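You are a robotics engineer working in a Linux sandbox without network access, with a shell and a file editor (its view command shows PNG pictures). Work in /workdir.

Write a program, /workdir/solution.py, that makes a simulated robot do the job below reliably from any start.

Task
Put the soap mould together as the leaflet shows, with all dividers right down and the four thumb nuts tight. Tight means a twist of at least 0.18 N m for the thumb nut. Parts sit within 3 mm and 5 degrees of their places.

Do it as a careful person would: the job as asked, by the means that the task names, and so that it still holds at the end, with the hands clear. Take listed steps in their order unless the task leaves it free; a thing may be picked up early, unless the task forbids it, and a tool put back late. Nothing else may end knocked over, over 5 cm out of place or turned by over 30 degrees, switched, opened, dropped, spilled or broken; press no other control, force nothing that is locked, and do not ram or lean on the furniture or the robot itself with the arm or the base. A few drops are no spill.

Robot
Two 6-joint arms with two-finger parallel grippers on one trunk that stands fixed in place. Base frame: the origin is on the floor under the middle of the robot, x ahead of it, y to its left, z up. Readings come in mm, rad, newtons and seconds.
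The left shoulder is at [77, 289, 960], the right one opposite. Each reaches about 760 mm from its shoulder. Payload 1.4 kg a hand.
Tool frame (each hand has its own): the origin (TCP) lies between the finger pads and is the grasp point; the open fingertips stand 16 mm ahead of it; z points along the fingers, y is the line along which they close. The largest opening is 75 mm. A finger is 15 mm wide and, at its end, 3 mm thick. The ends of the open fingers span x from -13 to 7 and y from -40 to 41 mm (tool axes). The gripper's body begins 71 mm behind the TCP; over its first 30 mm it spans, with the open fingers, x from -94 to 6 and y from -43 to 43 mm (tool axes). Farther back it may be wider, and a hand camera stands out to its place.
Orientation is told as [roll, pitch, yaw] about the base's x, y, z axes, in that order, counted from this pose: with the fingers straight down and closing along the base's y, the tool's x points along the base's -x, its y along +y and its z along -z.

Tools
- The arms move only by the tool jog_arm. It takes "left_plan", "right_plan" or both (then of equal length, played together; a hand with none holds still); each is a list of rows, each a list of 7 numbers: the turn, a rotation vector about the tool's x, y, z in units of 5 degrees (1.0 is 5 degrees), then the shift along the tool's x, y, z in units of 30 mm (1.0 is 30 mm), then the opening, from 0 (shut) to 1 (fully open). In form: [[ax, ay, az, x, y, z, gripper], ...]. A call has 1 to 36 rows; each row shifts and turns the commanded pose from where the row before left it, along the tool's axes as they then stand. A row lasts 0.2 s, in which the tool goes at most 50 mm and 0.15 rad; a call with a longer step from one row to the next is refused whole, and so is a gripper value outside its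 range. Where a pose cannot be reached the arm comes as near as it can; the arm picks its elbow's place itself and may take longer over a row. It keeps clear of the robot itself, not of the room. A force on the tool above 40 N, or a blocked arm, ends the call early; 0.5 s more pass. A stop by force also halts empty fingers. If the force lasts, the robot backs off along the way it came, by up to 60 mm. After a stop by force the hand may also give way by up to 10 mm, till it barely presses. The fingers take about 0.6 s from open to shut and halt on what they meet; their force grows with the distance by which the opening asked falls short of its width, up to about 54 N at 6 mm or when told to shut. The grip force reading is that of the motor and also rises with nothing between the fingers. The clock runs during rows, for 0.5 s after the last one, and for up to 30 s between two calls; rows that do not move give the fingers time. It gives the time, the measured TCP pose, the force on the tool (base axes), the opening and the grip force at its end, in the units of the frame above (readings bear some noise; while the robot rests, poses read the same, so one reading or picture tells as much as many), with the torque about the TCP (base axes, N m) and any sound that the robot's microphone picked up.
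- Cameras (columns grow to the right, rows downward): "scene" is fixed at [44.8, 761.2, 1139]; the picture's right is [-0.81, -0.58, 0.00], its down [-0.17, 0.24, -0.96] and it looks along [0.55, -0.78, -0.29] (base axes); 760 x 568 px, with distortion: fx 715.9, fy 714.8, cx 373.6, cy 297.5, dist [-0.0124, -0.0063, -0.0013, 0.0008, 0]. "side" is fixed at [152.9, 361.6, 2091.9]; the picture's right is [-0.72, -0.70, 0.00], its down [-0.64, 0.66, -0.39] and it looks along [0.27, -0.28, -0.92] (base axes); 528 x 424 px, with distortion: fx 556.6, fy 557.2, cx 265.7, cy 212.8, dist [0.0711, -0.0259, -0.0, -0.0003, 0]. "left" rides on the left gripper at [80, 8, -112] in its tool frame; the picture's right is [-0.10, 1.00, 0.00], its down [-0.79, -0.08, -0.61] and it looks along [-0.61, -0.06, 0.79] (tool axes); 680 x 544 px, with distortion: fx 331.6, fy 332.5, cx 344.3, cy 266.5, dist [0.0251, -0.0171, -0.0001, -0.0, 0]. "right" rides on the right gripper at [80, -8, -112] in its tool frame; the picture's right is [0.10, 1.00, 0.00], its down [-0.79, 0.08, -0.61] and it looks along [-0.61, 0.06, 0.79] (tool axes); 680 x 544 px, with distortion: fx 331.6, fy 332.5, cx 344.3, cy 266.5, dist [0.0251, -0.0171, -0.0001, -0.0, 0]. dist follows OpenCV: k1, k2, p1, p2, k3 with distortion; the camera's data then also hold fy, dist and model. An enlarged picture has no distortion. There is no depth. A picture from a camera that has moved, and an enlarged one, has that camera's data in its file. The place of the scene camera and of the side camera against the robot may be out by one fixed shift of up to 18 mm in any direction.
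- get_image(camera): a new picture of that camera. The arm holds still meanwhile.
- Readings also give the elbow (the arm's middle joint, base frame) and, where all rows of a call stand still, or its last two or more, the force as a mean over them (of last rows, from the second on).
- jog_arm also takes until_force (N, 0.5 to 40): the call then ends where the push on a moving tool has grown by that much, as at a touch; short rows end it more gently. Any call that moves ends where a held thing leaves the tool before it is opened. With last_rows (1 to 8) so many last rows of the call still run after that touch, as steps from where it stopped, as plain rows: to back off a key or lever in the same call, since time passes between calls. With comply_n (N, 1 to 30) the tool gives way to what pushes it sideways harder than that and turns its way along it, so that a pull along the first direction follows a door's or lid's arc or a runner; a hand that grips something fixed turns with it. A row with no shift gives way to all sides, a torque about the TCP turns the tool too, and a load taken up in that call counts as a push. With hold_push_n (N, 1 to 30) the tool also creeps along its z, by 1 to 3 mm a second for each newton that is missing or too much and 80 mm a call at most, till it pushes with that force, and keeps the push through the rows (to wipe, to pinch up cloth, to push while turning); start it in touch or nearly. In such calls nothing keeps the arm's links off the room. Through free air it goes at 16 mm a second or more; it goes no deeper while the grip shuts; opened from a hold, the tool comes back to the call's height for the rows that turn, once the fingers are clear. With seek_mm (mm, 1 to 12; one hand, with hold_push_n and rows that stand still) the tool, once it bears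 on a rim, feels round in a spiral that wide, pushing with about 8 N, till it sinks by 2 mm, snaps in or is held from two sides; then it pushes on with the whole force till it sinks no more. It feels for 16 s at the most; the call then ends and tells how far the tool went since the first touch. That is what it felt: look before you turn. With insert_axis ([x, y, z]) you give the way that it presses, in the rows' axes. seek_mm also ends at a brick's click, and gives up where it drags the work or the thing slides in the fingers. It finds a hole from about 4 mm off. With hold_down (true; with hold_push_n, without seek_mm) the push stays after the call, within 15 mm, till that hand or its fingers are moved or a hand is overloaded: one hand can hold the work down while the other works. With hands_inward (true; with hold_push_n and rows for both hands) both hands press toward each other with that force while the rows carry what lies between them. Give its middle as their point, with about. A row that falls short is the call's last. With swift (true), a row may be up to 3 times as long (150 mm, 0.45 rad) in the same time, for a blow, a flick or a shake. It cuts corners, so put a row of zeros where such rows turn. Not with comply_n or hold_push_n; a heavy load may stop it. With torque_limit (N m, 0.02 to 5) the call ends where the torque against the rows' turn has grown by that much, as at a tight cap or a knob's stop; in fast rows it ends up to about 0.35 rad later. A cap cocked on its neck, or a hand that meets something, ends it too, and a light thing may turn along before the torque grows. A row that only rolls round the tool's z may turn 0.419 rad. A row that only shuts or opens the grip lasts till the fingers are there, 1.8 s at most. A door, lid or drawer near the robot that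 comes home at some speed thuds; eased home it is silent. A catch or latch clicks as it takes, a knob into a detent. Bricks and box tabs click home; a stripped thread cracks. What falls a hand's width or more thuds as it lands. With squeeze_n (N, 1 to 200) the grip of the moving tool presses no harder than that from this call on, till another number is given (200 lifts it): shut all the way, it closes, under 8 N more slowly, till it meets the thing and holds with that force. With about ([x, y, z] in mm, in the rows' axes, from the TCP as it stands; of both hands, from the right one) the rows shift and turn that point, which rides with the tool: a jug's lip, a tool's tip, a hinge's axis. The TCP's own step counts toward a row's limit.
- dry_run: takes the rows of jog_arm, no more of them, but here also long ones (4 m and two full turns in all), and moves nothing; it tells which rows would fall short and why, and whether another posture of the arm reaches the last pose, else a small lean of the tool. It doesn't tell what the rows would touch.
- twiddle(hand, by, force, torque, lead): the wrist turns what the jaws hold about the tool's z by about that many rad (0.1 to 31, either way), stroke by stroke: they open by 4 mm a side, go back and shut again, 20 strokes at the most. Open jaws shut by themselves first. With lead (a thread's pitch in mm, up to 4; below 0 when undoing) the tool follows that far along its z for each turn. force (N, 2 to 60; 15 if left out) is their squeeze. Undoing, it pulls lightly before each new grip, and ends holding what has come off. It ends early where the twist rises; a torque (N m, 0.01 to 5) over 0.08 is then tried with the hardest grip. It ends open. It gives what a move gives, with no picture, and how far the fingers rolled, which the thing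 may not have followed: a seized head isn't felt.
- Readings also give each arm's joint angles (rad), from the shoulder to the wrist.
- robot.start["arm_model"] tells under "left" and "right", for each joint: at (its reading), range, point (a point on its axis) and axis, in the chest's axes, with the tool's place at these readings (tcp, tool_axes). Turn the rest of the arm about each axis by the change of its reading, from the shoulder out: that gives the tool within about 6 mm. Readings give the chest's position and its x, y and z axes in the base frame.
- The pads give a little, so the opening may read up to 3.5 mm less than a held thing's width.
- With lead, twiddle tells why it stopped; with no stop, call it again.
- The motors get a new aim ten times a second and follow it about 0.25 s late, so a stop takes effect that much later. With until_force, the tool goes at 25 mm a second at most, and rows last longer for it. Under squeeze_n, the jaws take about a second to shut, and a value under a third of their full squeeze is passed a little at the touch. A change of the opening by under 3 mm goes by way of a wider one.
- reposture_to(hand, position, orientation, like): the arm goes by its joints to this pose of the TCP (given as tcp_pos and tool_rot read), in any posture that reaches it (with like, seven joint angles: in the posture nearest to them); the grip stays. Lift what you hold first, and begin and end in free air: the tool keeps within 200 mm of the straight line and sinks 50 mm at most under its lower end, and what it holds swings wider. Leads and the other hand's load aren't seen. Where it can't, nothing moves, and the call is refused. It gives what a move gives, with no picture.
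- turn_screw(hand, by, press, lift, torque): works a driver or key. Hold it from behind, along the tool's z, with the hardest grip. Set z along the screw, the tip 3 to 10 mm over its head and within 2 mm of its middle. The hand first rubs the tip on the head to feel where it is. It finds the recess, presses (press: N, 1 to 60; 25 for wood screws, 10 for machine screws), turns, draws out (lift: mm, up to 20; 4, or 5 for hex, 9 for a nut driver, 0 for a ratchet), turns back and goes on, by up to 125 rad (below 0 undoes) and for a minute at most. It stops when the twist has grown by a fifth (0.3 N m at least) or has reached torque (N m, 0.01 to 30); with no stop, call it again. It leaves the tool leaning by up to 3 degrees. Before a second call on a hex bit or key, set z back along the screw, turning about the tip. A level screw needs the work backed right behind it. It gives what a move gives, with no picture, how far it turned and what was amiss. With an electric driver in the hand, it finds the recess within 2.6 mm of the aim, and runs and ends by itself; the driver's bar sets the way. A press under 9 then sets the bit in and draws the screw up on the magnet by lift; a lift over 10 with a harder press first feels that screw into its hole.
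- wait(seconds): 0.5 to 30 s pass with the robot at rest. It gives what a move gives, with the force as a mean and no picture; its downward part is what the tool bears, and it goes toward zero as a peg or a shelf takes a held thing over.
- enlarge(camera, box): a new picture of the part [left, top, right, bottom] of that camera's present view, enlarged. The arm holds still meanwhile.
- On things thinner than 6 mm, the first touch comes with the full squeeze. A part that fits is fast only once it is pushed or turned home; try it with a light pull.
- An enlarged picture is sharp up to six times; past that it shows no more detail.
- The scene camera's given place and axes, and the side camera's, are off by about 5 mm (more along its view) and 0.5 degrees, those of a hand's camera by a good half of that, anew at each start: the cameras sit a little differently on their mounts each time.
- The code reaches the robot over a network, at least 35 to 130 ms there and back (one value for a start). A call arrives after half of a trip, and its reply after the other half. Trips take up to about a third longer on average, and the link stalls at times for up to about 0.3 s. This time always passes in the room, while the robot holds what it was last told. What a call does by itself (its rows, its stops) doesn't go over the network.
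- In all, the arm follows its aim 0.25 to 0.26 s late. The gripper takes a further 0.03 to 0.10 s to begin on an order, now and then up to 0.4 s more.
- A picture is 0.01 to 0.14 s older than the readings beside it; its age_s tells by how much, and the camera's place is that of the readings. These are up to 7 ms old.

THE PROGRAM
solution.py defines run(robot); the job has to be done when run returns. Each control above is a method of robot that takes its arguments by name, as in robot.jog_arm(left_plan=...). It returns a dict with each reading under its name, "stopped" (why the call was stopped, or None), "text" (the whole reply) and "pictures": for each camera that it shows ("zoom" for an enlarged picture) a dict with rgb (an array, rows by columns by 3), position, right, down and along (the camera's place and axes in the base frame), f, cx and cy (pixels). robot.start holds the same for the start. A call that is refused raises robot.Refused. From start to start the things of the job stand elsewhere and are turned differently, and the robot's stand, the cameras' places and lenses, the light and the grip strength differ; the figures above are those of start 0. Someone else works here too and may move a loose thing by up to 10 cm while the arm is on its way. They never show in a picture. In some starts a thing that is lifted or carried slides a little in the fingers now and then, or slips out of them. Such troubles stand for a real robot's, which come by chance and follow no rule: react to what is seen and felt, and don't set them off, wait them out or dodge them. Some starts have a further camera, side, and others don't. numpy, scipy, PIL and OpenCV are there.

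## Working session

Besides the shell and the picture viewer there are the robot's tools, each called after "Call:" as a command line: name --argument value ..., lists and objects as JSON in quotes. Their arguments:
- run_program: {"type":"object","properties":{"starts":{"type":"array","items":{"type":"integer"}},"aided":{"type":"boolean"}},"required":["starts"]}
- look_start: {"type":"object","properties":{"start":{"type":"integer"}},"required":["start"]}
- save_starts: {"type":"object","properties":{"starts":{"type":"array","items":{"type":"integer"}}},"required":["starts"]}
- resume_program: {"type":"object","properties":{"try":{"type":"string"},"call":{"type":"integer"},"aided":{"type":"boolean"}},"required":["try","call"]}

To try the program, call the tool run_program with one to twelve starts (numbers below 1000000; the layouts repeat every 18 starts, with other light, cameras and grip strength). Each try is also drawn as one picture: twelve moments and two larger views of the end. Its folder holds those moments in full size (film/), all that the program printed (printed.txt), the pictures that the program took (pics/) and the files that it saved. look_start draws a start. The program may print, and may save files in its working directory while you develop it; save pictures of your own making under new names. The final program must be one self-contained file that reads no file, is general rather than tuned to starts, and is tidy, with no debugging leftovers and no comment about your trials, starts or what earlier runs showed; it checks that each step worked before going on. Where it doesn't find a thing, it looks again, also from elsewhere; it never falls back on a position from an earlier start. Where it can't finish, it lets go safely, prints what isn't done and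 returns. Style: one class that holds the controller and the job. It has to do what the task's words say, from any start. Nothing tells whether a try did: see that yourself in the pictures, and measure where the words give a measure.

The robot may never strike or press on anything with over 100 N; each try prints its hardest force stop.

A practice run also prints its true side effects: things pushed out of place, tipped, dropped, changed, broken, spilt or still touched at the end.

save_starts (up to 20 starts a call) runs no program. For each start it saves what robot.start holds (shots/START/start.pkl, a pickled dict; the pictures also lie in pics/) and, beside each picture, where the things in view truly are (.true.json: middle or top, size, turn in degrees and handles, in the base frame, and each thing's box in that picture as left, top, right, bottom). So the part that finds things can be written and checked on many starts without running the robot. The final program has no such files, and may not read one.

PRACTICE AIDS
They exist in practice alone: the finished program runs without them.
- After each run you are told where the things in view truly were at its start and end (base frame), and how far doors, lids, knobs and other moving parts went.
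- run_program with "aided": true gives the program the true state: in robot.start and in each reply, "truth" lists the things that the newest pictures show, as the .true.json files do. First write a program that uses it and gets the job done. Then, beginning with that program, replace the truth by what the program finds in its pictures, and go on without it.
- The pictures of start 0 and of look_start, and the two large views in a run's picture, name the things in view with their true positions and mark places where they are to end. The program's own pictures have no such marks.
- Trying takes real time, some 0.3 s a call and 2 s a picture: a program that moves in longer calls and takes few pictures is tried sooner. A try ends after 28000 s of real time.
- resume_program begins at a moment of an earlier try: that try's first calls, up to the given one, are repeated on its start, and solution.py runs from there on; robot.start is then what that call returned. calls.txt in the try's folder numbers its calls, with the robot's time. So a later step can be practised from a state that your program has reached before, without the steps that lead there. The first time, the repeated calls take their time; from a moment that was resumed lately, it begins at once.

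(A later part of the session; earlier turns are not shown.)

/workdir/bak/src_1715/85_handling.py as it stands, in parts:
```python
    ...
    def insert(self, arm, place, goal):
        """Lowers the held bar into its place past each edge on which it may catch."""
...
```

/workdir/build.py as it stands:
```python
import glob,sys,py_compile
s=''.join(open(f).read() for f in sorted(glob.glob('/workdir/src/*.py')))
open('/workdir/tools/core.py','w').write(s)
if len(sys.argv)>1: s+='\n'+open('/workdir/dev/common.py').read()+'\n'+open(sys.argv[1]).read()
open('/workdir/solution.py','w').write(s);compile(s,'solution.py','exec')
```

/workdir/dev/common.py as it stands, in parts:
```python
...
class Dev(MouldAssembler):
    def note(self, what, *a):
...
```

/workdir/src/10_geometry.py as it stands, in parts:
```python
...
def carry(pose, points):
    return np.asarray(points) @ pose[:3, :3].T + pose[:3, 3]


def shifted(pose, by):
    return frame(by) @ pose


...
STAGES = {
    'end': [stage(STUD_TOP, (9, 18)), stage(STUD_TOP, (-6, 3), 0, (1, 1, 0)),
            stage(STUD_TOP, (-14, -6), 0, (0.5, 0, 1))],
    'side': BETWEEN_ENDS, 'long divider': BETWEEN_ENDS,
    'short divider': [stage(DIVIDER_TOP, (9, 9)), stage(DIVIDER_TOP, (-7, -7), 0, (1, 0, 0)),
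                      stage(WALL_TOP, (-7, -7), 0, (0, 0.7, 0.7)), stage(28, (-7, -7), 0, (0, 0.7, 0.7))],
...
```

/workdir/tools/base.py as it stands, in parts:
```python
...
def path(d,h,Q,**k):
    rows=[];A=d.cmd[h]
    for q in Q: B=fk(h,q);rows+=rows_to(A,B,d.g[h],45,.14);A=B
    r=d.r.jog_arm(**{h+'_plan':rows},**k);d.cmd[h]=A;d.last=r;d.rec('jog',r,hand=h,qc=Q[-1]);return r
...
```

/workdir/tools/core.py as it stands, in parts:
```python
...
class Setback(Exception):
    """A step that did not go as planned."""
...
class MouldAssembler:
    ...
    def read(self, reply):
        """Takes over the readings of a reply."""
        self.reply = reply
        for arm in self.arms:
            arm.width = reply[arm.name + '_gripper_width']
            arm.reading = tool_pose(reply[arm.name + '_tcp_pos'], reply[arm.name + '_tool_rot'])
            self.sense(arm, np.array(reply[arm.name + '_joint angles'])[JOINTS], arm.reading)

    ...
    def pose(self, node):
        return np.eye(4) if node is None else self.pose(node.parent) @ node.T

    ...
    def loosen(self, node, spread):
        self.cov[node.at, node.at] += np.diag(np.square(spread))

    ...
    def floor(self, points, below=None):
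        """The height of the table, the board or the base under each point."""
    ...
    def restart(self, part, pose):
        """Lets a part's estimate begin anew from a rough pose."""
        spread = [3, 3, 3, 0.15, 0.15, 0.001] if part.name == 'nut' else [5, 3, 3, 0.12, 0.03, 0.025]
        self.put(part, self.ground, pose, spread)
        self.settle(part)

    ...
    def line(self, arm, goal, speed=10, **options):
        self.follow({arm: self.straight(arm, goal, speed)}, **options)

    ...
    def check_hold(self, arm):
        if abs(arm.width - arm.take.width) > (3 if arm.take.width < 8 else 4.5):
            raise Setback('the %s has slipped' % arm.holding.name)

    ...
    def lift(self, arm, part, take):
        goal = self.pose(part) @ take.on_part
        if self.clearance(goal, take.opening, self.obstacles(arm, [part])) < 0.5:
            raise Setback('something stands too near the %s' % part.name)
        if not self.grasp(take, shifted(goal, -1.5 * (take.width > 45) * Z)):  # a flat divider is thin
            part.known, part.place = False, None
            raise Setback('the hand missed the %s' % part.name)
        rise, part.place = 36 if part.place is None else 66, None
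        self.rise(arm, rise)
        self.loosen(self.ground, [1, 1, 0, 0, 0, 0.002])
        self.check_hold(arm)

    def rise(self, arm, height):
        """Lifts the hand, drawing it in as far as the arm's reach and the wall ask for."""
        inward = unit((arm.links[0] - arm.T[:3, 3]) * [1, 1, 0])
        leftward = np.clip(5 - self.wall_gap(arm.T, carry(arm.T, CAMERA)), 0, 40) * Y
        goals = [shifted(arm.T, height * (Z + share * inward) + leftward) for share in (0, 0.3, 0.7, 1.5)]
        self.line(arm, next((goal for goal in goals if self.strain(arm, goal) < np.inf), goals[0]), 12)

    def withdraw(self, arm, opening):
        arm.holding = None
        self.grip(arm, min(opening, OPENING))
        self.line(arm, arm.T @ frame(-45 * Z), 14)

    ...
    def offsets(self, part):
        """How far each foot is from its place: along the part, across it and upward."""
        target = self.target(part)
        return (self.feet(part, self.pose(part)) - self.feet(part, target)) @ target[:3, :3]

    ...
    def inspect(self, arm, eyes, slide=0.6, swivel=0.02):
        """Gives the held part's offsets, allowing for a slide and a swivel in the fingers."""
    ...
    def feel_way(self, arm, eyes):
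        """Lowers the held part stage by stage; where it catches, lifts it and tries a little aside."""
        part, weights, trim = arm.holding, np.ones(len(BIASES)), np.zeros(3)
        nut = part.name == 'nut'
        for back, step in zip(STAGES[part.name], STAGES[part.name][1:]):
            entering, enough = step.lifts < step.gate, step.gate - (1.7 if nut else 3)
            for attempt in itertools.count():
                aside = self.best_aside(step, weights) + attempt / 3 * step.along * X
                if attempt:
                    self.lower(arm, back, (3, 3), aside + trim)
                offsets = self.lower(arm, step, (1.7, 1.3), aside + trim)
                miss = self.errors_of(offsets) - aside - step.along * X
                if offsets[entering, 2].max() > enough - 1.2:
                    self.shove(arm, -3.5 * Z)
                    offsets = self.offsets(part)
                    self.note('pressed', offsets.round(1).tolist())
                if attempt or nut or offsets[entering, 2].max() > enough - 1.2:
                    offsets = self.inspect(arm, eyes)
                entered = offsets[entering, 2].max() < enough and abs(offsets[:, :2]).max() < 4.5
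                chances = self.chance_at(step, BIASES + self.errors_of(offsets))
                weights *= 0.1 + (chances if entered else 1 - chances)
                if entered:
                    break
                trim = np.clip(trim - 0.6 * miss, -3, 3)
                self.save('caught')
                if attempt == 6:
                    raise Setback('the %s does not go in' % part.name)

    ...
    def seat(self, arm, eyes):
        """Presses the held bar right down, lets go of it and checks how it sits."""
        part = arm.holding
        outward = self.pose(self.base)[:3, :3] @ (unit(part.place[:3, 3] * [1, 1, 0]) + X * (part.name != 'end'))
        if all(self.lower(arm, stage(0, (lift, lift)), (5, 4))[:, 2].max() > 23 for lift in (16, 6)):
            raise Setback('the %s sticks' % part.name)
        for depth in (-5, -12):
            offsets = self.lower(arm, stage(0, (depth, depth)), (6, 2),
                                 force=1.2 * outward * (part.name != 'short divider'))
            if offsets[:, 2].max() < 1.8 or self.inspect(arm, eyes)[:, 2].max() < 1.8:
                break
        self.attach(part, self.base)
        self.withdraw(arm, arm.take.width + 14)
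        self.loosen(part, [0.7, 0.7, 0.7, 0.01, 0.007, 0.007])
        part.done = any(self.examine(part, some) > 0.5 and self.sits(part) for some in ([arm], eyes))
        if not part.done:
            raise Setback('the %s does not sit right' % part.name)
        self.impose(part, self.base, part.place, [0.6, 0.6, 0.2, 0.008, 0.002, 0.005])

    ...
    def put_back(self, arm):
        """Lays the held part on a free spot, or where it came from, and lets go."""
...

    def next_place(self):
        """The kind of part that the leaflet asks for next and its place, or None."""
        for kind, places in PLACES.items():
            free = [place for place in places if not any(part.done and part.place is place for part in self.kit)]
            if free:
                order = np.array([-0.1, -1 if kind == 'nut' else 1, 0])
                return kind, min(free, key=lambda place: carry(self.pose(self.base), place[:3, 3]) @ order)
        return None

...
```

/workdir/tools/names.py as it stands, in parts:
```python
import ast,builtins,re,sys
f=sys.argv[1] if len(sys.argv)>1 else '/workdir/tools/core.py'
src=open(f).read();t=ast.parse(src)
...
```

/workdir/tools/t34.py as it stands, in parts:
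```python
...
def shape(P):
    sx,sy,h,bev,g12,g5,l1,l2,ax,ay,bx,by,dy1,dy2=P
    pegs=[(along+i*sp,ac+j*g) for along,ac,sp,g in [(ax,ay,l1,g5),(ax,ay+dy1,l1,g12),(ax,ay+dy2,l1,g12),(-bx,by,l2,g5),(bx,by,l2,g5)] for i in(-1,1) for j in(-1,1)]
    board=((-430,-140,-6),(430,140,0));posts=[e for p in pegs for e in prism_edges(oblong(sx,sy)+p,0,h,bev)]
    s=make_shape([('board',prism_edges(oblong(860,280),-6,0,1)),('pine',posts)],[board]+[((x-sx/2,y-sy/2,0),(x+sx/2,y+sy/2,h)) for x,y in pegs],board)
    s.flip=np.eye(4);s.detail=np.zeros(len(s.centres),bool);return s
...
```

```bash
cd /workdir && cat src/50_motion.py src/60_survey.py src/70_base.py dev/common.py dev/full.py
```

```text
    # ------------------------------------------------------------------------ moving

    def joints(self, arm, pose):
        """The joint readings at which the hand truly has this pose, or comes within a few mm of it."""
        pose = shifted(pose, -arm.errors[24:])
        inward = unit(arm.links[1] - carry(pose, -WRIST_TO_TCP))
        for short in range(0, 13, 2):
            q = joints_for(arm.side, shifted(pose, short * inward))
            q = q - self.bend(arm, q, arm.slack) @ arm.errors
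            if np.all((q > LOWEST) & (q < HIGHEST)):
                return q
        raise Setback('a pose is out of the reach of the %s arm' % arm.name)

    def strain(self, arm, *tools):
        """How near poses, or arrays of them, bring the arm to its limits; infinite beyond."""
        q = joints_for(arm.side, shifted(np.array(tools), -arm.errors[24:])) - (arm.true_q - arm.q)
        margin = np.minimum(q - LOWEST, HIGHEST - q).min((0, -1))
        return np.where(margin > 0.07, 6 * np.maximum(0, 0.3 - margin), np.inf)

    def send(self, aims, **options):
        """Plays joint aims, given for one arm or both, as rows; raises Setback at a stop."""
        rows = {arm: [] for arm in aims}
        for targets in zip(*aims.values()):
            steps = [step_between(chain(arm.side, arm.aim)[0], chain(arm.side, target)[0])
                     for arm, target in zip(aims, targets)]
            count = 1 + int((np.linalg.norm(np.reshape(steps, (-1, 2, 3)), axis=2) / LONGEST_ROW).max())
            for arm, target in zip(aims, targets):
                poses = [chain(arm.side, q)[0] for q in np.linspace(arm.aim, target, count + 1)]
                for step in map(step_between, poses, poses[1:]):
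                    rows[arm].append([*(np.degrees(step[3:]) / 5).tolist(), *(step[:3] / 30).tolist(),
                                      float(arm.opening / OPENING)])
                arm.aim = target
        for first in range(0, len(rows[arm]), 36):
            try:
                self.read(self.robot.jog_arm(**{arm.name + '_plan': rows[arm][first:first + 36]
                                                for arm in aims}, **options))
                lines = self.reply['text'].splitlines()
                trouble = self.reply['stopped'] or next((line for line in lines if 'out of reach' in line), '')
            except self.robot.Refused as refusal:
                trouble = str(refusal)
            if trouble:
                for arm in self.arms:
                    self.regain(arm)
                raise Stop(trouble)

    @staticmethod
    def slack_aim(arm):
        """The aim at which the arm stays where it is and pushes nowhere."""
        return arm.q + arm.lag.mean(0) * friction_scale(arm.side, arm.q)

    def regain(self, arm):
        """Sets the arm's aim anew after a call that left it unknown."""
        aim = self.slack_aim(arm)
        pose = chain(arm.side, aim)[0]
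        angles = Rotation.from_matrix(pose[:3, :3] @ DOWN).as_euler('xyz')
        with contextlib.suppress(self.robot.Refused):
            self.read(self.robot.reposture_to(hand=arm.name, position=pose[:3, 3].tolist(),
                                              orientation=angles.tolist()))
        arm.aim = aim

    def bias(self, arm, force=np.zeros(3), point=None):
        """What the aims must lead by to bear the load and to push with a force at a point."""
        pose, points, axes = chain(arm.side, arm.q)
        if arm.holding:
            point = carry(pose, arm.holding.T[:3, 3]) if point is None else point
            force = force + WEIGHTS[arm.holding.name] * Z
        torques = jacobian(points, axes, pose[:3, 3] if point is None else point)[:3].T @ force
        return torques / STIFFNESS

    def lead(self, arm, path, force):
        """The aims that make the joints follow a path in spite of their friction."""
        anchor, arm.ways, aims = arm.q, np.zeros(6), []
        for q in path:
            moved = abs(q - anchor) > STEP
            arm.ways = np.where(moved, np.sign(q - anchor), arm.ways)
            anchor = np.where(moved, q, anchor)
            lag = np.select([arm.ways > 0, arm.ways < 0], arm.lag, arm.lag.mean(0))
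            aims.append(q + lag * friction_scale(arm.side, q))
        return np.array(aims) + self.bias(arm, force)

    def follow(self, paths, learn=0.0, force=np.zeros(3), pause=False, **options):
        """Takes one arm or both along paths of joint readings; learns their lag in free air.

        With pause, the fingers first get the time to reach their opening.
        """
        starts, count = {arm: arm.q for arm in paths}, max(map(len, paths.values())) + 1
        self.send({arm: [*[arm.aim] * pause, *self.lead(arm, [*path, *[path[-1]] * (count - len(path))], force)]
                   for arm, path in paths.items()}, **options)
        for arm, path in paths.items():
            self.note('follow', arm, path, starts[arm], learn)
            change = learn * np.clip(path[-1] - arm.q, -0.015, 0.015) * [arm.ways > 0, arm.ways < 0]
            arm.lag = np.clip(arm.lag + change, LAG - 0.016, LAG + 0.016)

    def descent(self, arm, goal, speed, last_speed):
        """The joint path down to a pose, in mm a row, that gets right above it early on."""
        drop = arm.T[2, 3] - goal[2, 3]
        count = int(2 * abs(drop) / (speed + last_speed)) + 3
        shares = np.cumsum(np.linspace(speed, last_speed, count))
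        above = shifted(goal, drop * Z)
        return [self.joints(arm, shifted(between(arm.T, above, min(1, 3 * share)), -share * drop * Z))
                for share in shares / shares[-1]]

    def straight(self, arm, goal, speed):
        """The joint path for a straight way at a top speed in mm a row."""
        step, swings = step_between(arm.T, goal), (self.joints(arm, goal) - arm.q) * LEVERS
        length = max(map(np.linalg.norm, (step[:3], 250 * step[3:], 0.65 * swings)))
        return [self.joints(arm, between(arm.T, goal, share)) for share in eased(1.5 * length / speed)]

    def line(self, arm, goal, speed=10, **options):
        self.follow({arm: self.straight(arm, goal, speed)}, **options)

    def grip(self, arm, opening):
        """Works the fingers while the arm rests slack where it is."""
        arm.opening = opening
        self.send({arm: [self.slack_aim(arm)] * 2}, squeeze_n=200)

    def shove(self, arm, by):
        """Shifts the aim from where it was, without any correction for friction or a miss."""
        pose, points, axes = chain(arm.side, arm.aim)
        change = np.linalg.solve(jacobian(points, axes, pose[:3, 3]), np.r_[by, 0, 0, 0])
        self.send({arm: arm.aim + np.outer([0.25, 0.5, 0.75, 1, 1], change)})

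    # ------------------------------------------------------------------------ keeping clear

    def obstacles(self, arm, without=(), parked=False):
        """Points on everything that this arm has to keep clear of, the other one perhaps parked."""
        clouds = [carry(self.pose(part), part.shape.skin) for part in self.parts
                  if part.known and part is not arm.holding and part not in without]
        if self.board.known:
            clouds.append(carry(self.room(), LEAFLET))
        other = self.other(arm)
        return np.vstack([*clouds, self.berth(other, PARKED[other.name] if parked else other.q)])

    def berth(self, arm, q):
        """Points around an arm at these readings; the robot lets the other one come no nearer."""
        pose, links = self.hand_at(arm, q), chain(arm.side, q)[1]
        hand = [box_skin(piece.min(0) - room, piece.max(0) + room, 20)
                for piece in self.hand_pieces(arm.width) for room in [15 if piece[:, 2].max() > -60 else 35]]
        centres = np.linspace(links[2:4], links[3:5], 8).reshape(-1, 1, 3)
        return np.vstack([carry(pose, np.vstack(hand)), *(centres + 60 * unit(corners(-Z - X - Y, X + Y + Z)))])

    def clearance(self, pose, width, cloud, load=None):
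        """The gap between a hand, with a load given as (shape, pose in the hand), and the room."""
        local = carry(inverse(pose), cloud)
        gaps, outline = [hand_gap(local, width)], np.vstack(self.hand_pieces(width))
        if load:
            gaps.append(box_distance(carry(inverse(load[1]), local), load[0].bounds[None]))
            outline = np.vstack([outline, carry(load[1], load[0].corners)])
        outline = carry(pose, outline)
        gaps.append((outline[:, 2] - self.floor(outline)).min() + 1.5)
        return min(*gaps, self.wall_gap(pose, outline))

    def wall_gap(self, pose, outline):
        """How far a hand's outline, and the motor that stands out at the wrist, are from the wall."""
        wrist = carry(pose, -WRIST_TO_TCP)
        motor = wrist + 75 * unit((wrist - self.right.links[0]) * [1, 1, 0])
        aside, _, height = carry(inverse(self.room()), np.vstack([outline, motor])).T
        gap = min((np.where(height > 150, SILL, WALL) - aside).min(), SILL - 43 - aside[-1])
        return gap if self.board.known else np.inf

    def hand_at(self, arm, q):
        return shifted(chain(arm.side, q + arm.true_q - arm.q)[0], arm.errors[24:])

    def route(self, arm, goal):
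        """A joint path to these readings, raised as far as it takes to pass over everything."""
        cloud, width = self.obstacles(arm), max(arm.width, arm.opening)
        load = arm.holding and (arm.holding.shape, arm.holding.T)
        least = [self.clearance(self.hand_at(arm, q), width, cloud, load) - 2 for q in (arm.q, goal)]
        for room, slope in ((18, 1 / 6), (12, 1 / 12), (8, 1 / 30)):
            routes = []
            for detour in DETOURS:
                stops = np.clip([arm.q, *(detour + [arm.q, goal]), goal], LOWEST + 0.02, HIGHEST - 0.02)
                marks = np.cumsum(np.r_[0, 1e-3 + np.linalg.norm(np.diff(stops, axis=0) * LEVERS, axis=1)])
                way, worst = interp1d(marks, stops, axis=0), 99
                for gone in np.arange(10, marks[-1], 18):
                    needed = min(room, least[0] + slope * gone, least[1] + slope * (marks[-1] - gone))
                    worst = min(worst, self.clearance(self.hand_at(arm, way(gone)), width, cloud, load) - needed)
                    if worst < -room / 3:
                        break
                routes.append((worst, way(eased(1.5 * marks[-1] / 42 + 1) * marks[-1])))
                worst, path = max(routes, key=lambda route: route[0])
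                if worst > (0 if len(routes) < len(RAISINGS) else -room / 3):
                    return path
        raise Setback('there is no free way for the %s arm' % arm.name)

    def travel(self, arm, pose):
        self.travel_both({arm: self.joints(arm, pose)})

    def travel_both(self, goals):
        """Takes the arms to joint readings, both at once unless one has to make way first."""
        while goals:
            paths = {}
            for arm, goal in goals.items():
                with contextlib.suppress(Setback):
                    paths[arm] = self.route(arm, goal)
            if not paths:
                raise Setback('there is no free way for the %s arm' % arm.name)
            self.follow(paths)
            for arm in paths:
                if abs(goals.pop(arm) - arm.q).max() > 0.06:
                    self.regain(arm)
                    self.follow({arm: self.route(arm, paths[arm][-1])})

    def other(self, arm):
        return self.left if arm is self.right else self.right
    # ------------------------------------------------------------------------ looking

    def look(self, arm, points=None, parts=None):
        """Takes a picture and refines the estimate by it."""
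        view = self.photograph(arm, points)
        self.interpret([view], parts)
        return view

    def interpret(self, views, parts=None):
        """Fits the parts to views of one moment; notes in each how well it bears each part out."""
        for view in views:
            self.note_tint(view)
        parts, before = [part for part in parts or self.parts if part.known], self.snapshot()

        def attempt(fitted, shaken=(), slid=None, slide=None):
            self.restore(before)
            for node in shaken:
                self.shake(node)
            if slid:
                slid.T = stepped(slid.T, slide)
                self.loosen(slid, [1.5, 0, 1.5, 0, 0.03, 0])
            found = self.fit(views, fitted)
            seen = {part: self.agreement(found, part) for part in fitted}
            each = [{part: self.agreement([edges for edges in found if edges.view is view], part)
                     for part in fitted} for view in views]
            return Record(total=sum((share - 0.45) * count for share, count in seen.values()), seen=seen,
                          each=each, state=self.snapshot(), how=(shaken, slid, slide))

        def better(old, new, doubtful):
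            margin = 0.06 * min(old.seen[part][1] for part in doubtful) + 0.02 * abs(old.total)
            return new if new.total > old.total + margin else old

        best = attempt(parts)
        poor = [part for part, (share, count) in best.seen.items() if share < 0.72 and count > 20]
        if poor:
            loose = [part for part in poor if not part.done and part.parent not in self.arms]
            best = better(best, attempt(parts, [*loose, self.ground, *[view.arm for view in views]]), poor)
        for index, view in enumerate(views):
            held = self.other(view.arm).holding
            if held in parts and best.each[index][held][0] < 0.72:
                self.restore(best.state)
                slides = [np.r_[x, 0, z, 0, tilt, 0] for x, z, tilt in [*SLIDES, (self.best_shift(held, views), 0, 0)]]
                best = better(best, max((attempt(parts, best.how[0], held, slide) for slide in slides),
                                        key=lambda each: each.total), [held])
        self.restore(best.state)
        sound = [part for part, (share, count) in best.seen.items() if share > 0.45 or count < 12]
        if len(sound) < len(parts):
            attempt(sound, *best.how)
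        for part, (share, count) in best.seen.items():
            part.doubted = share < 0.35 and count > 40 or part.doubted and (share < 0.8 or count < 20)
        for view, seen in zip(views, best.each):
            for part, (share, _) in seen.items():
                if part in self.kit and part.name != 'nut' and part.parent is not self.base and share > 0.7:
                    self.weigh_flip(view, part)
        for view, view.seen in zip(views, best.each):
            self.note('look', view.arm, view, best.how)

    def best_shift(self, part, views):
        """How far a bar has to be shifted along its length for its ends and grooves to fit the views."""
        pose, scores = part.T, {0: 0}
        for shift in np.arange(-110, 111, 1.25) if part.name != 'nut' else []:
            part.T = pose @ frame(shift * X)
            found = [edges for view in views if (edges := self.edges_in(view, part, self.solids()))]
< truncated lines 269-277 >
...lf.arms:
            self.loosen(node, np.r_[np.zeros(18), 3 * WOBBLE, np.zeros(3)])
        else:
            self.loosen(node, [4, 4, 3, 0.04, 0.04, 0.03] if node in self.kit else [4, 4, 0, 0, 0, 0.015])
        if node in self.kit:
            self.settle(node)

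    def survey(self, outlooks):
        """Looks over the table with both hands and searches for all that isn't known."""
        views = []
        for index in outlooks:
            for arm in self.arms:
                arm.opening = 0
            self.travel_both({arm: OUTLOOKS[index] for arm in self.arms})
            for arm in self.arms:
                if arm.anchored and self.base.known:
                    views.append(self.keep(self.look(arm)))
                else:
                    view = self.photograph(arm)
                    arm.anchored |= self.find_base(view)
                    views += [self.keep(view)] if arm.anchored else []
            if len(views) > 3 and self.base.known and not self.board.known:
                self.find_board(views)
                for view in views:
                    self.note_tint(view)
        for part in sorted(self.kit, key=lambda part: SEARCH_ORDER.index(part.name)):
            if not part.known and self.board.known:
                self.find_part(part, views)
        self.drop_views()
        return views

    def park(self, *arms):
        self.travel_both({arm: PARKED[arm.name] for arm in arms if abs(arm.q - PARKED[arm.name]).max() > 0.1})
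    # ------------------------------------------------------------------------ drawing the base and the board near

    def base_astray(self):
        """Whether the bare base stands too far off, or too askew, for both arms to work on it."""
        aside, back, _ = self.relative(self.base, self.board)[:3, 3]
        askew = wrapped(heading(self.relative(self.base, self.board)), np.pi)
        return not any(part.done for part in self.kit) and self.drawings < 3 and (
            abs(aside) > 45 or abs(back + self.base_inset()) > 15 or abs(askew) > 0.12)

    def base_inset(self):
        """How far from the board's middle toward the robot the base should stand."""
        return np.clip(self.pose(self.board)[0, 3] - 400, 20, 75)

    def base_ways(self):
        """Ways to slide the base to where both arms reach it, as lists of its poses, best first."""
        board, start, ways = self.pose(self.board), self.pose(self.base), []
        cloud = np.vstack([carry(self.pose(part), part.shape.skin) for part in self.parts
                           if part.known and part is not self.base and not part.done]
                          + [carry(board, LEAFLET)])
        cloud = cloud[cloud[:, 2] < BOARD + 40]
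        outline = np.array([[(-140, -100, -99), (140, 100, 99)]])
        for aside, half in itertools.product(range(-30, 31, 10), (0, np.pi)):
            goal = board @ frame((aside, -self.base_inset(), PLATE), turn(Z, half))
            swing = wrapped(heading(goal) - heading(start))
            if abs(swing) < 2:
                count = 1.5 * max(np.linalg.norm(goal[:3, 3] - start[:3, 3]), 146 * abs(swing)) / 12
                poses = [frame(start[:3, 3] + share * (goal[:3, 3] - start[:3, 3]),
                               turn(Z, share * swing) @ start[:3, :3]) for share in eased(count)]
                gaps = [min(15, box_distance(carry(inverse(pose), cloud), outline)) for pose in poses]
                ways.append((abs(goal[1, 3]) / 5 + abs(swing) - min(gaps) - gaps[-1], poses))
        return [poses for _, poses in sorted(ways, key=lambda way: way[0])]

    def stud_way(self, arm, stud, poses, cloud):
        """The hand's poses that hold a stud while the base takes the given poses, or None."""
        tips = [carry(pose, [*stud, STUD_TOP - 10]) for pose in [self.pose(self.base), *poses]]
        outward = tips[0] - arm.links[0]
        for lean in np.radians((0, 10, 20, 30, 40)):
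            rotation = turn(Z, np.arctan2(outward[1], outward[0])) @ turn(Y, -lean) @ DOWN
            tools = [frame(tip - 6 * rotation[:, 2], rotation) for tip in tips]
            above = tools[0] @ frame(-45 * Z)
            if (self.strain(arm, above, *tools) < 1.2
                    and all(self.clearance(tool, 20, cloud) > 5 for tool in tools[::4])):
                return Record(cost=lean, tools=tools, above=above, stud=stud)
        return None

    def draw_base(self):
        """Slides the base near and square, with each hand on one of its studs."""
        self.drawings += 1
        clouds = {arm: self.obstacles(arm, [self.base], parked=True) for arm in self.arms}
        for poses in self.base_ways():
            ways = [[self.stud_way(arm, stud, poses, clouds[arm]) for stud in STUDS] for arm in self.arms]
            pairs = [(left, right) for left, right in itertools.product(*ways) if left and right
                     and min(a[1, 3] - b[1, 3] for a, b in zip(left.tools, right.tools)) > 150]
            if pairs:
                break
        else:
            raise Setback('the base cannot be reached')
        pair = dict(zip(self.arms, min(pairs, key=lambda pair: pair[0].cost + pair[1].cost)))
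        on_base = {arm: inverse(self.pose(self.base)) @ way.tools[0] for arm, way in pair.items()}
        for arm in self.arms:
            arm.opening = 26
            self.travel(arm, pair[arm].above)
            if self.look(arm).seen[self.base][0] < 0.5:
                self.base.known = False
                raise Setback('the base is not where it was')
        for arm in self.arms:
            self.line(arm, self.pose(self.base) @ on_base[arm])
            arm.opening = 0
        self.send({arm: [arm.aim] * 2 for arm in self.arms}, squeeze_n=18)
        self.note('studs', self.left.width, self.right.width)
        held = all(2 < arm.width < 8 for arm in self.arms)
        if held:
            studs = {arm: inverse(arm.T) @ self.pose(self.base) @ [*pair[arm].stud, 0, 1] for arm in self.arms}
            paths = {arm: [self.joints(arm, tool) for tool in pair[arm].tools[1:]] for arm in self.arms}
            self.follow(paths)
            self.send({arm: np.linspace(arm.aim, arm.aim + np.clip(paths[arm][-1] - arm.q, -0.06, 0.06), 4)
                       for arm in self.arms})
            left, right = (arm.T[:3, :3] @ studs[arm][:3] + arm.T[:3, 3] for arm in self.arms)
            seen, modelled = left - right, pair[self.left].stud - pair[self.right].stud
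            rotation = turn(Z, np.arctan2(seen[1], seen[0]) - np.arctan2(modelled[1], modelled[0]))
            centre = (left + right) / 2 - rotation[:, :2] @ (pair[self.left].stud + pair[self.right].stud) / 2
            self.put(self.base, self.ground, frame([*centre[:2], self.pose(self.base)[2, 3]], rotation),
                     [4, 4, 0.3, 0.001, 0.001, 0.03])
        for arm in self.arms:
            arm.opening = 26
        self.send({arm: [self.slack_aim(arm)] * 2 for arm in self.arms})
        for arm in self.arms:
            self.rise(arm, 40)
        for arm in self.arms:
            self.look(arm)


    def board_astray(self, kind):
        """How far to draw the board's racks near for the sides, or to push them back after those."""
        if kind == 'side':
            far = max((self.pose(part)[0, 3] - RACK_REACH for part in self.kit
                       if part.name == kind and part.known and self.in_rack(part) is not None), default=0)
            return min(far, 100) if far > 15 and self.slides < 3 else 0
        off = (inverse(self.room()) @ self.pose(self.board))[1, 3]
        return 1.6 * (off + 12) if off < -32 and self.slides < 6 else 0

    def slide_board(self, by):
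        """Draws the board's left end near, or pushes it back, with the fingers around a racked bar."""
        arm, self.slides = self.left, self.slides + 1
        bars = [part for part in self.kit if part.known and (rack := self.in_rack(part)) is not None and rack[0, 3] < 0]
        takes = [take for part in bars for take in self.takes(arm, part, HOLDS[part.name].costs, 1)]
        if not takes:
            raise Setback('the board cannot be reached')
        take = min(takes, key=lambda take: take.cost + self.relative(take.part, self.board)[0, 3] / 50)
        self.approach(take)
        start, self.home = self.pose(take.part) @ take.on_part, self.room()
        way, gone, force = -np.sign(by) * self.pose(self.board)[:3, 1], 0, 2.0
        self.straddle(take, start)
        self.grip(arm, take.width + 4)
        try:
            for _ in range(int(abs(by) / 12) + 8):  # the soft wrist has to be led by the force that it takes
                wanted = min(gone + 16, abs(by) + 4)
                self.line(arm, shifted(start, wanted * way), 5, force=force * way)
                gone = (arm.T[:3, 3] - start[:3, 3]) @ way
                force += 0.15 * (wanted - gone)
                self.note('slide', round(gone, 1), round(force, 1), step_between(start, arm.T), self.reply['left_force'])
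                if gone > abs(by) or force > 16:
                    break
        finally:
            self.swing_board(start[:3, 3], max(0, gone - 2) * way)
        self.withdraw(arm, take.opening)
        self.note('before', self.pose(self.board)[:3, 3], np.degrees(heading(self.pose(self.board))))
        self.look(arm, parts=[self.board, *bars])
        self.note('after', self.pose(self.board)[:3, 3], np.degrees(heading(self.pose(self.board))))
        self.survey([0])
        self.note('surveyed', self.pose(self.board)[:3, 3], np.degrees(heading(self.pose(self.board))))

    def swing_board(self, handle, shift):
        """Tells the filter that the board and all on it have swung, with one point shifted like this."""
        hinge = carry(self.pose(self.board), HINGE * X)
        angle = np.cross(handle - hinge, shift)[2] / np.square(handle - hinge).sum()
        beside = {part: self.pose(part) for part in self.kit if part.known and part.parent is self.ground
                  and self.floor(self.pose(part)[:3, 3])[0] == TABLE}
        self.ground.T = frame(handle + shift, turn(Z, angle)) @ frame(-handle) @ self.ground.T
        doubt = 0.2 * angle * np.r_[np.cross(Z, self.ground.T[:3, 3] - handle - shift) @ self.ground.T[:3, :3], Z]
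        self.cov[self.ground.at, self.ground.at] += np.outer(doubt, doubt)
        self.loosen(self.ground, [3, 3, 0, 0, 0, 0])
        for part, pose in beside.items():
            self.restart(part, pose)
import pickle, os, time, traceback, sys
np.set_printoptions(suppress=True, linewidth=220, precision=2, legacy='1.25')
class Tap:
    """counts calls"""
    def __init__(s, robot, n=0): s.r=robot; s.n=n; s.start=robot.start; s.Refused=robot.Refused; s.log=[]
    def __getattr__(s, k):
        f=getattr(s.r,k)
        def g(**a):
            r=f(**a); s.n+=1; pickle.dump((s.n,k,a,{x:y for x,y in r.items() if x!='pictures'}),REPLIES);REPLIES.flush(); s.t=r.get('time_s',getattr(s,'t',0))
            if 'leant' in r['text'] or 'sound' in r['text'] or 'heard' in r['text']:
                for l in r['text'].split('\n'):
                    if 'leant' in l or 'sound' in l or 'heard' in l: L('   !!',s.n,l[:200])
            return r
        return g
FOLLOWS=[];REPLIES=open('replies.pkl','wb') if os.path.exists('calls.txt') or 'runs' in os.getcwd() else None
LOG=open('log.txt','w')
def L(*a): print(*a,file=LOG,flush=True)
def overlay(a,v,sc=1):
    im=v.rgb[:,:,::-1].copy();so=a.solids()
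    for b in [p for p in a.parts if p.known]:
        s=a.edges_in(v,b,so)
        if s is None: continue
        for p,t,k in zip(s.spots,s.tangents,s.bold): cv2.line(im,tuple(((p-t)*16).astype(int).tolist()),tuple(((p+t)*16).astype(int).tolist()),(0,255,0) if k else(255,0,255),1,cv2.LINE_AA,4)
    return im
class Dev(MouldAssembler):
    def note(self, what, *a):
        n=self.robot.n;t=self.reply['time_s']
        if what=='look':
            arm,v,how=a;cv2.imwrite('o%04d_%s.jpg'%(n,arm.name[0]),overlay(self,v),[1,88])
            L(n,t,'look',arm.name,' '.join('%s %.2f/%d'%(p.name[:2],*s) for p,s in v.seen.items() if s[1]>12 and (s[0]<.75 or p.parent in self.arms or p is self.base)),*(['SHAKEN']+[x.name for x in how[0]] if how[0] else []),*(['SLID',how[2]] if how[1] else []))
        elif what=='follow':
            arm,path,start,learn=a;last=path[-1]-path[len(path)//2]
            FOLLOWS.append(dict(n=n,side=arm.side,path=np.array(path),start=start,q=arm.q,aim=arm.aim,lag=arm.lag.copy(),learn=learn,hold=arm.holding and arm.holding.name))
            try: d=chain(arm.side,path[-1])[0][:3,3]-chain(arm.side,arm.q)[0][:3,3]
            except: d=0
            L(n,t,'  go',arm.name[0],len(path),np.round((path[-1]-arm.q)*1e3).astype(int),np.round(last*1e3).astype(int),d.round(1))
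        else: L(n,t,what,*[getattr(x,'name',x) if isinstance(x,Record) else x for x in a])
    def save(self, tag=''):
        d={k:v for k,v in vars(self).items() if k not in('robot','reply')}
        def enc(x):
            return x
        class P(pickle.Pickler):
            def persistent_id(s,o):
                if o is Record: return 'R'
                for k,sh in SHAPES.items():
                    if o is sh: return 'S'+k
        with open('state%04d.pkl'%self.robot.n,'wb') as f: P(f).dump(d)
        pickle.dump(FOLLOWS,open('follows.pkl','wb'));L(self.robot.n,'saved',tag)
    @classmethod
    def load(cls, robot, path):
        class U(pickle.Unpickler):
            def persistent_load(s,k): return Record if k=='R' else SHAPES[k[1:]]
        a=cls.__new__(cls);vars(a).update(U(open(path,'rb')).load());a.robot=Tap(robot,int(path[-8:-4]));a.reply=robot.start
        for p in a.kit:
            if p.place is not None: p.place=min(PLACES[p.name],key=lambda q:abs(q-p.place).sum())
        for p in a.parts: vars(p).setdefault('doubted',False)
        vars(a).setdefault('misses',[]);vars(a).setdefault('home',None);vars(a).setdefault('slides',0);vars(a).setdefault('searches',0);vars(a).setdefault('drawings',0)
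        if 0: a.intended=min(sum(PLACES.values(),[]),key=lambda q:abs(q-a.intended).sum())
        if 'left_tcp_pos' in robot.start: a.read(robot.start)
        return a
    def show(self):
        for p in self.parts:
            T=self.pose(p);L('  ',p.name,p.known,T[:3,3].round(1),np.degrees(Rotation.from_matrix(T[:3,:3]).as_euler('xyz')).round(1),round(getattr(p,'evidence',0),1),'DONE'*bool(p.done))
def steps(a,until,limit=3):
    bad=0
    while bad<limit and not until(a):
        try:
            if not a.advance(): break
            a.save('step')
        except Setback as e:
            L('SETBACK',e);print('setback',a.robot.n,e);bad+=1;a.save('setback')
    a.show();print('calls',a.robot.n)
PATIENCE=12
class Capped(Dev):
    def advance(self):
        if self.reply['time_s']>2700: L('TIME CAP');return False
        return super().advance()
def run(robot):
    a=Capped(Tap(robot))
    try: a.run()
    except Exception:
        L(traceback.format_exc());print(traceback.format_exc()[-900:])
    a.show();print('calls',a.robot.n)
```

```bash
cd /workdir && grep -n "STAGES" -A14 src/10_geometry.py | head -50; grep -n "def stage" -A8 src/10_geometry.py; grep -n "def restart" -A14 src/40_finding.py; grep -n "def settle" -A26 src/40_finding.py; grep -n "lowered\|seen\|pressed\|SETB\|plan" runs/024_start56/log.txt | awk '$1>100' | grep -B14 -m1 "does not sit" | cut -c1-200
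```

```text
372:STAGES = {
373-    'end': [stage(STUD_TOP, (9, 18)), stage(STUD_TOP, (-6, 3), 0, (1, 1, 0)),
374-            stage(STUD_TOP, (-14, -6), 0, (0.5, 0, 1))],
375-    'side': BETWEEN_ENDS, 'long divider': BETWEEN_ENDS,
376-    'short divider': [stage(DIVIDER_TOP, (9, 9)), stage(DIVIDER_TOP, (-7, -7), 0, (1, 0, 0)),
377-                      stage(WALL_TOP, (-7, -7), 0, (0, 0.7, 0.7)), stage(28, (-7, -7), 0, (0, 0.7, 0.7))],
378-    'nut': [stage(STUD_TOP - WALL_TOP, (9, 9)), stage(STUD_TOP - WALL_TOP, (-7, -7), 0, (1, 0.7, 0.7))]}
379-SLIDES = [(5, 0, 0), (-5, 0, 0), (0, 5, 0), (0, -5, 0), (0, 0, 0.1), (0, 0, -0.1)]  # in the fingers
380-NUT_OPENING, TIGHT = 37.0, 0.29  # mm; N m, well over the least twist that counts as tight
381-# Errors that the pictures may have about a bar: along it, and across it at either foot.
382-BIASES = np.random.default_rng(0).standard_t(5, (1500, 3)) @ [[0.8, 0, 0], [0, 0.8, 0.8], [0, 0.4, -0.4]]
383-PATIENCE = 25  # setbacks
384-SEARCH_ORDER = ['short divider', 'long divider', 'side', 'end', 'nut']
385-
386-SYMMETRIES = {kind: np.array([frame(rotation=turn(axis, 2 * np.pi * k / count)) for k in range(count)])
360:def stage(gate, lifts, along=0.0, matters=(0, 0, 0)):
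361-    """A step of a part's way in.
362-
363-    It names the height of an edge on which the part may catch, how high each of its two feet is to
364-    be over that edge, a shift along the part, and which errors (see BIASES) would make it catch.
365-    """
366-    return Record(gate=gate, lifts=np.add(gate, lifts), along=along, matters=np.array(matters))
367-
368-
184:    def restart(self, part, pose):
185-        """Lets a part's estimate begin anew from a rough pose."""
186-        spread = [3, 3, 3, 0.15, 0.15, 0.001] if part.name == 'nut' else [5, 3, 3, 0.12, 0.03, 0.025]
187-        self.put(part, self.ground, pose, spread)
188-        self.settle(part)
189-
190-    def trial(self, part, views, pose):
191-        """Fits the part from this pose without keeping anything; gives the merit and the pose."""
192-        before, parent = self.snapshot(), part.parent
193-        self.restart(part, pose)
194-        solids = self.solids(part)
195-        shown = [(self.edges_in(view, part, solids), view) for view in views]
196-        shown = [(len(edges.spots) * np.ptp(edges.spots, axis=0).max(), view)
197-                 for edges, view in shown if edges is not None]
198-        found = self.fit([view for _, view in sorted(shown, key=lambda pair: -pair[0])[:3]], [part])
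179:    def settle(self, part):
180-        """Tells the filter what a rack does to a bar."""
181-        if part.parent is self.ground and (pose := self.in_rack(part)) is not None:
182-            self.impose(part, self.board, pose, [99, 0.7, 0.5, 0.025, 0.004, 0.005])
183-
184-    def restart(self, part, pose):
185-        """Lets a part's estimate begin anew from a rough pose."""
186-        spread = [3, 3, 3, 0.15, 0.15, 0.001] if part.name == 'nut' else [5, 3, 3, 0.12, 0.03, 0.025]
187-        self.put(part, self.ground, pose, spread)
188-        self.settle(part)
189-
190-    def trial(self, part, views, pose):
191-        """Fits the part from this pose without keeping anything; gives the merit and the pose."""
192-        before, parent = self.snapshot(), part.parent
193-        self.restart(part, pose)
194-        solids = self.solids(part)
195-        shown = [(self.edges_in(view, part, solids), view) for view in views]
196-        shown = [(len(edges.spots) * np.ptp(edges.spots, axis=0).max(), view)
197-                 for edges, view in shown if edges is not None]
198-        found = self.fit([view for _, view in sorted(shown, key=lambda pair: -pair[0])[:3]], [part])
199-        merit, fitted, part.parent = self.merit(found, part), part.T, parent
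200-        self.restore(before)
201-        return Record(merit=merit, pose=self.pose(self.ground) @ fitted)
202-
203-    def free_racks(self, shape):
204-        """The poses of a bar of this shape, either way up, in the racks that suit it and seem empty."""
205-        length, width, height = shape.size
269:202 451.5 lowered [34. 43.] [-0.01  0.03  0.05] [[0.1, -3.8, 35.3], [0.2, -6.2, 40.0]]
272:203 453.9 lowered [49. 58.] [-1.32  2.37  3.09] [[-7.8, -0.9, 47.8], [-7.4, -1.9, 60.0]]
274:204 457.2 lowered [34. 43.] [-1.32  2.37  3.09] [[-3.3, 1.2, 36.5], [-3.0, 1.0, 46.7]]
275:205 458.8 pressed [[-2.8, 1.3, 32.5], [-2.6, 1.3, 42.8]]
278:212 465.2 seen [[-2.4, 0.3, 34.7], [-2.4, 0.7, 39.9]] [ 3.68 -0.7  -6.93 -0.01 -0.01  0.  ]
280:213 468.1 lowered [26. 34.] [-0.87  2.46  3.1 ] [[-2.4, -0.8, 24.3], [-2.2, -1.3, 34.3]]
282:214 469.9 lowered [16 16] [0. 0. 0.] [[-4.2, 1.7, 23.5], [-4.1, 0.4, 26.5]]
284:215 472.0 lowered [6 6] [0. 0. 0.] [[-3.3, 0.9, 18.4], [-3.3, -0.3, 21.2]]
286:216 474.6 lowered [-5 -5] [0. 0. 0.] [[-2.3, 0.3, 17.1], [-2.3, -0.8, 19.5]]
289:223 481.0 seen [[-9.3, 1.8, -0.2], [-5.8, 0.9, 39.5]] [ 1.21 -0.59 -7.12 -0.01  0.16 -0.  ]
291:224 487.7 lowered [-12 -12] [0. 0. 0.] [[-0.1, 3.0, 20.7], [-0.1, 3.4, 19.3]]
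294:231 494.1 seen [[-5.8, 2.6, -0.6], [-2.3, 2.2, 38.6]] [-0.38 -0.76 -8.56 -0.02  0.35 -0.01]
297:234 500.7 seen [[-5.7, 3.1, -0.7], [-2.2, 1.8, 38.7]] [-0.43  2.4  18.66  0.05  0.18 -0.  ]
300:241 507.3 seen [[-5.9, 3.1, -0.9], [-2.2, 1.8, 39.3]] [-0.46  2.36 18.9   0.05  0.18  0.  ]
301:241 507.3 SETBACK the side does not sit right
```

```bash
cd /workdir && cp -r src bak/src_027 && cat > /tmp/e.py <<'EOF'
import sys
sys.path.insert(0,'/workdir/tools'); from ed import *
sub('85','''        rise, part.place = 36 if part.place is None else 66, None
        self.rise(arm, rise)
        self.loosen(self.ground, [1, 1, 0, 0, 0, 0.002])
        self.check_hold(arm)
''','''        start, rise, part.place = arm.T, 36 if part.place is None else 66, None
        self.rise(arm, rise)
        self.note('risen', rise, arm.T[2, 3] - start[2, 3])
        self.loosen(self.ground, [1, 1, 0, 0, 0, 0.002])
        self.check_hold(arm)
        if arm.T[2, 3] < start[2, 3] + rise / 2:
            self.line(arm, start, 7)
            self.restart(part, self.pose(part))
            self.withdraw(arm, take.opening)
            raise Setback('the %s is stuck' % part.name)
''')
sub('86','''                if attempt or nut or offsets[entering, 2].max() > enough - 1.2:
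''','''                if attempt or step is stages[-1] or offsets[entering, 2].max() > enough - 1.2:
''')
sub('86','''        nut = part.name == 'nut'
        for back, step in zip(STAGES[part.name], STAGES[part.name][1:]):
            entering, enough = step.lifts < step.gate, step.gate - (1.7 if nut else 3)
''','''        stages = STAGES[part.name]
        for back, step in zip(stages, stages[1:]):
            entering, enough = step.lifts < step.gate, step.gate - (1.7 if part.name == 'nut' else 3)
''')
sub('86','''            if offsets[:, 2].max() < 1.8 or self.inspect(arm, eyes)[:, 2].max() < 1.8:
                break
''','''            if offsets[:, 2].max() < 1.8 or (height := self.inspect(arm, eyes)[:, 2].max()) < 1.8:
                break
            if height > 23:
                raise Setback('the %s sticks' % part.name)
''')
sub('90','''        for arm in self.arms:
            with contextlib.suppress(Setback, self.robot.Refused):
                if arm.holding:
                    self.put_back(arm)
        with''','''        for arm, release in itertools.product(self.arms, (self.put_back, self.put_back, self.let_down)):
            with contextlib.suppress(Setback, self.robot.Refused):
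                if arm.holding:
                    release(arm)
        with''')
sub('90','''    def next_place(self):''','''    def let_down(self, arm):
        """Lowers the held part softly onto whatever is below it and lets go."""
        outline = carry(self.pose(arm.holding), arm.holding.shape.corners)
        with contextlib.suppress(Setback):
            self.line(arm, shifted(arm.T, (self.floor(outline) - outline[:, 2]).max() * Z), 5, until_force=15)
        self.withdraw(arm, arm.width + 14)

    def next_place(self):''')
EOF
python3 /tmp/e.py && python3 build.py dev/full.py && python3 tools/names.py; grep -n "BETWEEN_ENDS =" -A3 src/10_geometry.py; grep -h "go " runs/024_start5[4-6]/log.txt | head -0; python3 - <<'EOF'
import re,glob
# how far did the hand fall short in the rise after a grip?
import numpy as np
v=[]
for f in glob.glob('/workdir/runs/024_start*/log.txt'):
    L=open(f).read().split('\n')
    for i,l in enumerate(L):
        if ' gripped ' in l and '  go' in L[i+1]:
            m=re.findall(r'\[([^\]]*)\]',L[i+1]); v.append((float(m[-1].split()[2]),f[14:26],l[:30]))
v.sort(); print(len(v),v[-8:])
EOF
```

```text
undefined set()
self.? {'note', 'show', 'save'} unused methods set()
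unused top set()
attr? {'wait', 'stop', 'equations', 'reposture_to', 'jog_arm', 'start', 'standard_t', 'note', 'query', 'Refused', 'default_rng', 'show', 'enlarge'}
370:BETWEEN_ENDS = [stage(WALL_TOP, (9, 18), -1.3), stage(WALL_TOP, (-6, 3), -1.3, (0, 1, 0)),
371-                stage(WALL_TOP, (-14, -6), 1.3, (0, 0, 1))]
372-STAGES = {
373-    'end': [stage(STUD_TOP, (9, 18)), stage(STUD_TOP, (-6, 3), 0, (1, 1, 0)),
135 [(4.7, '024_start55/', '171 341.9 gripped 11.3 [-1.51 '), (4.8, '024_start69/', '169 368.6 gripped 11.4 [-0.82 '), (6.0, '024_start71/', '183 413.9 gripped 4.1 [ 1.29  '), (7.2, '024_start54/', '183 433.1 gripped 13.7 [-0.04 '), (7.6, '024_start71/', '272 631.8 gripped 23.8 [-5.14 '), (9.1, '024_start54/', '115 285.3 gripped 15.5 [-0.74 '), (9.6, '024_start71/', '158 356.1 gripped 11.3 [-0.06 '), (10.0, '024_start69/', '146 324.7 gripped 11.4 [ 2.45 ')]
```

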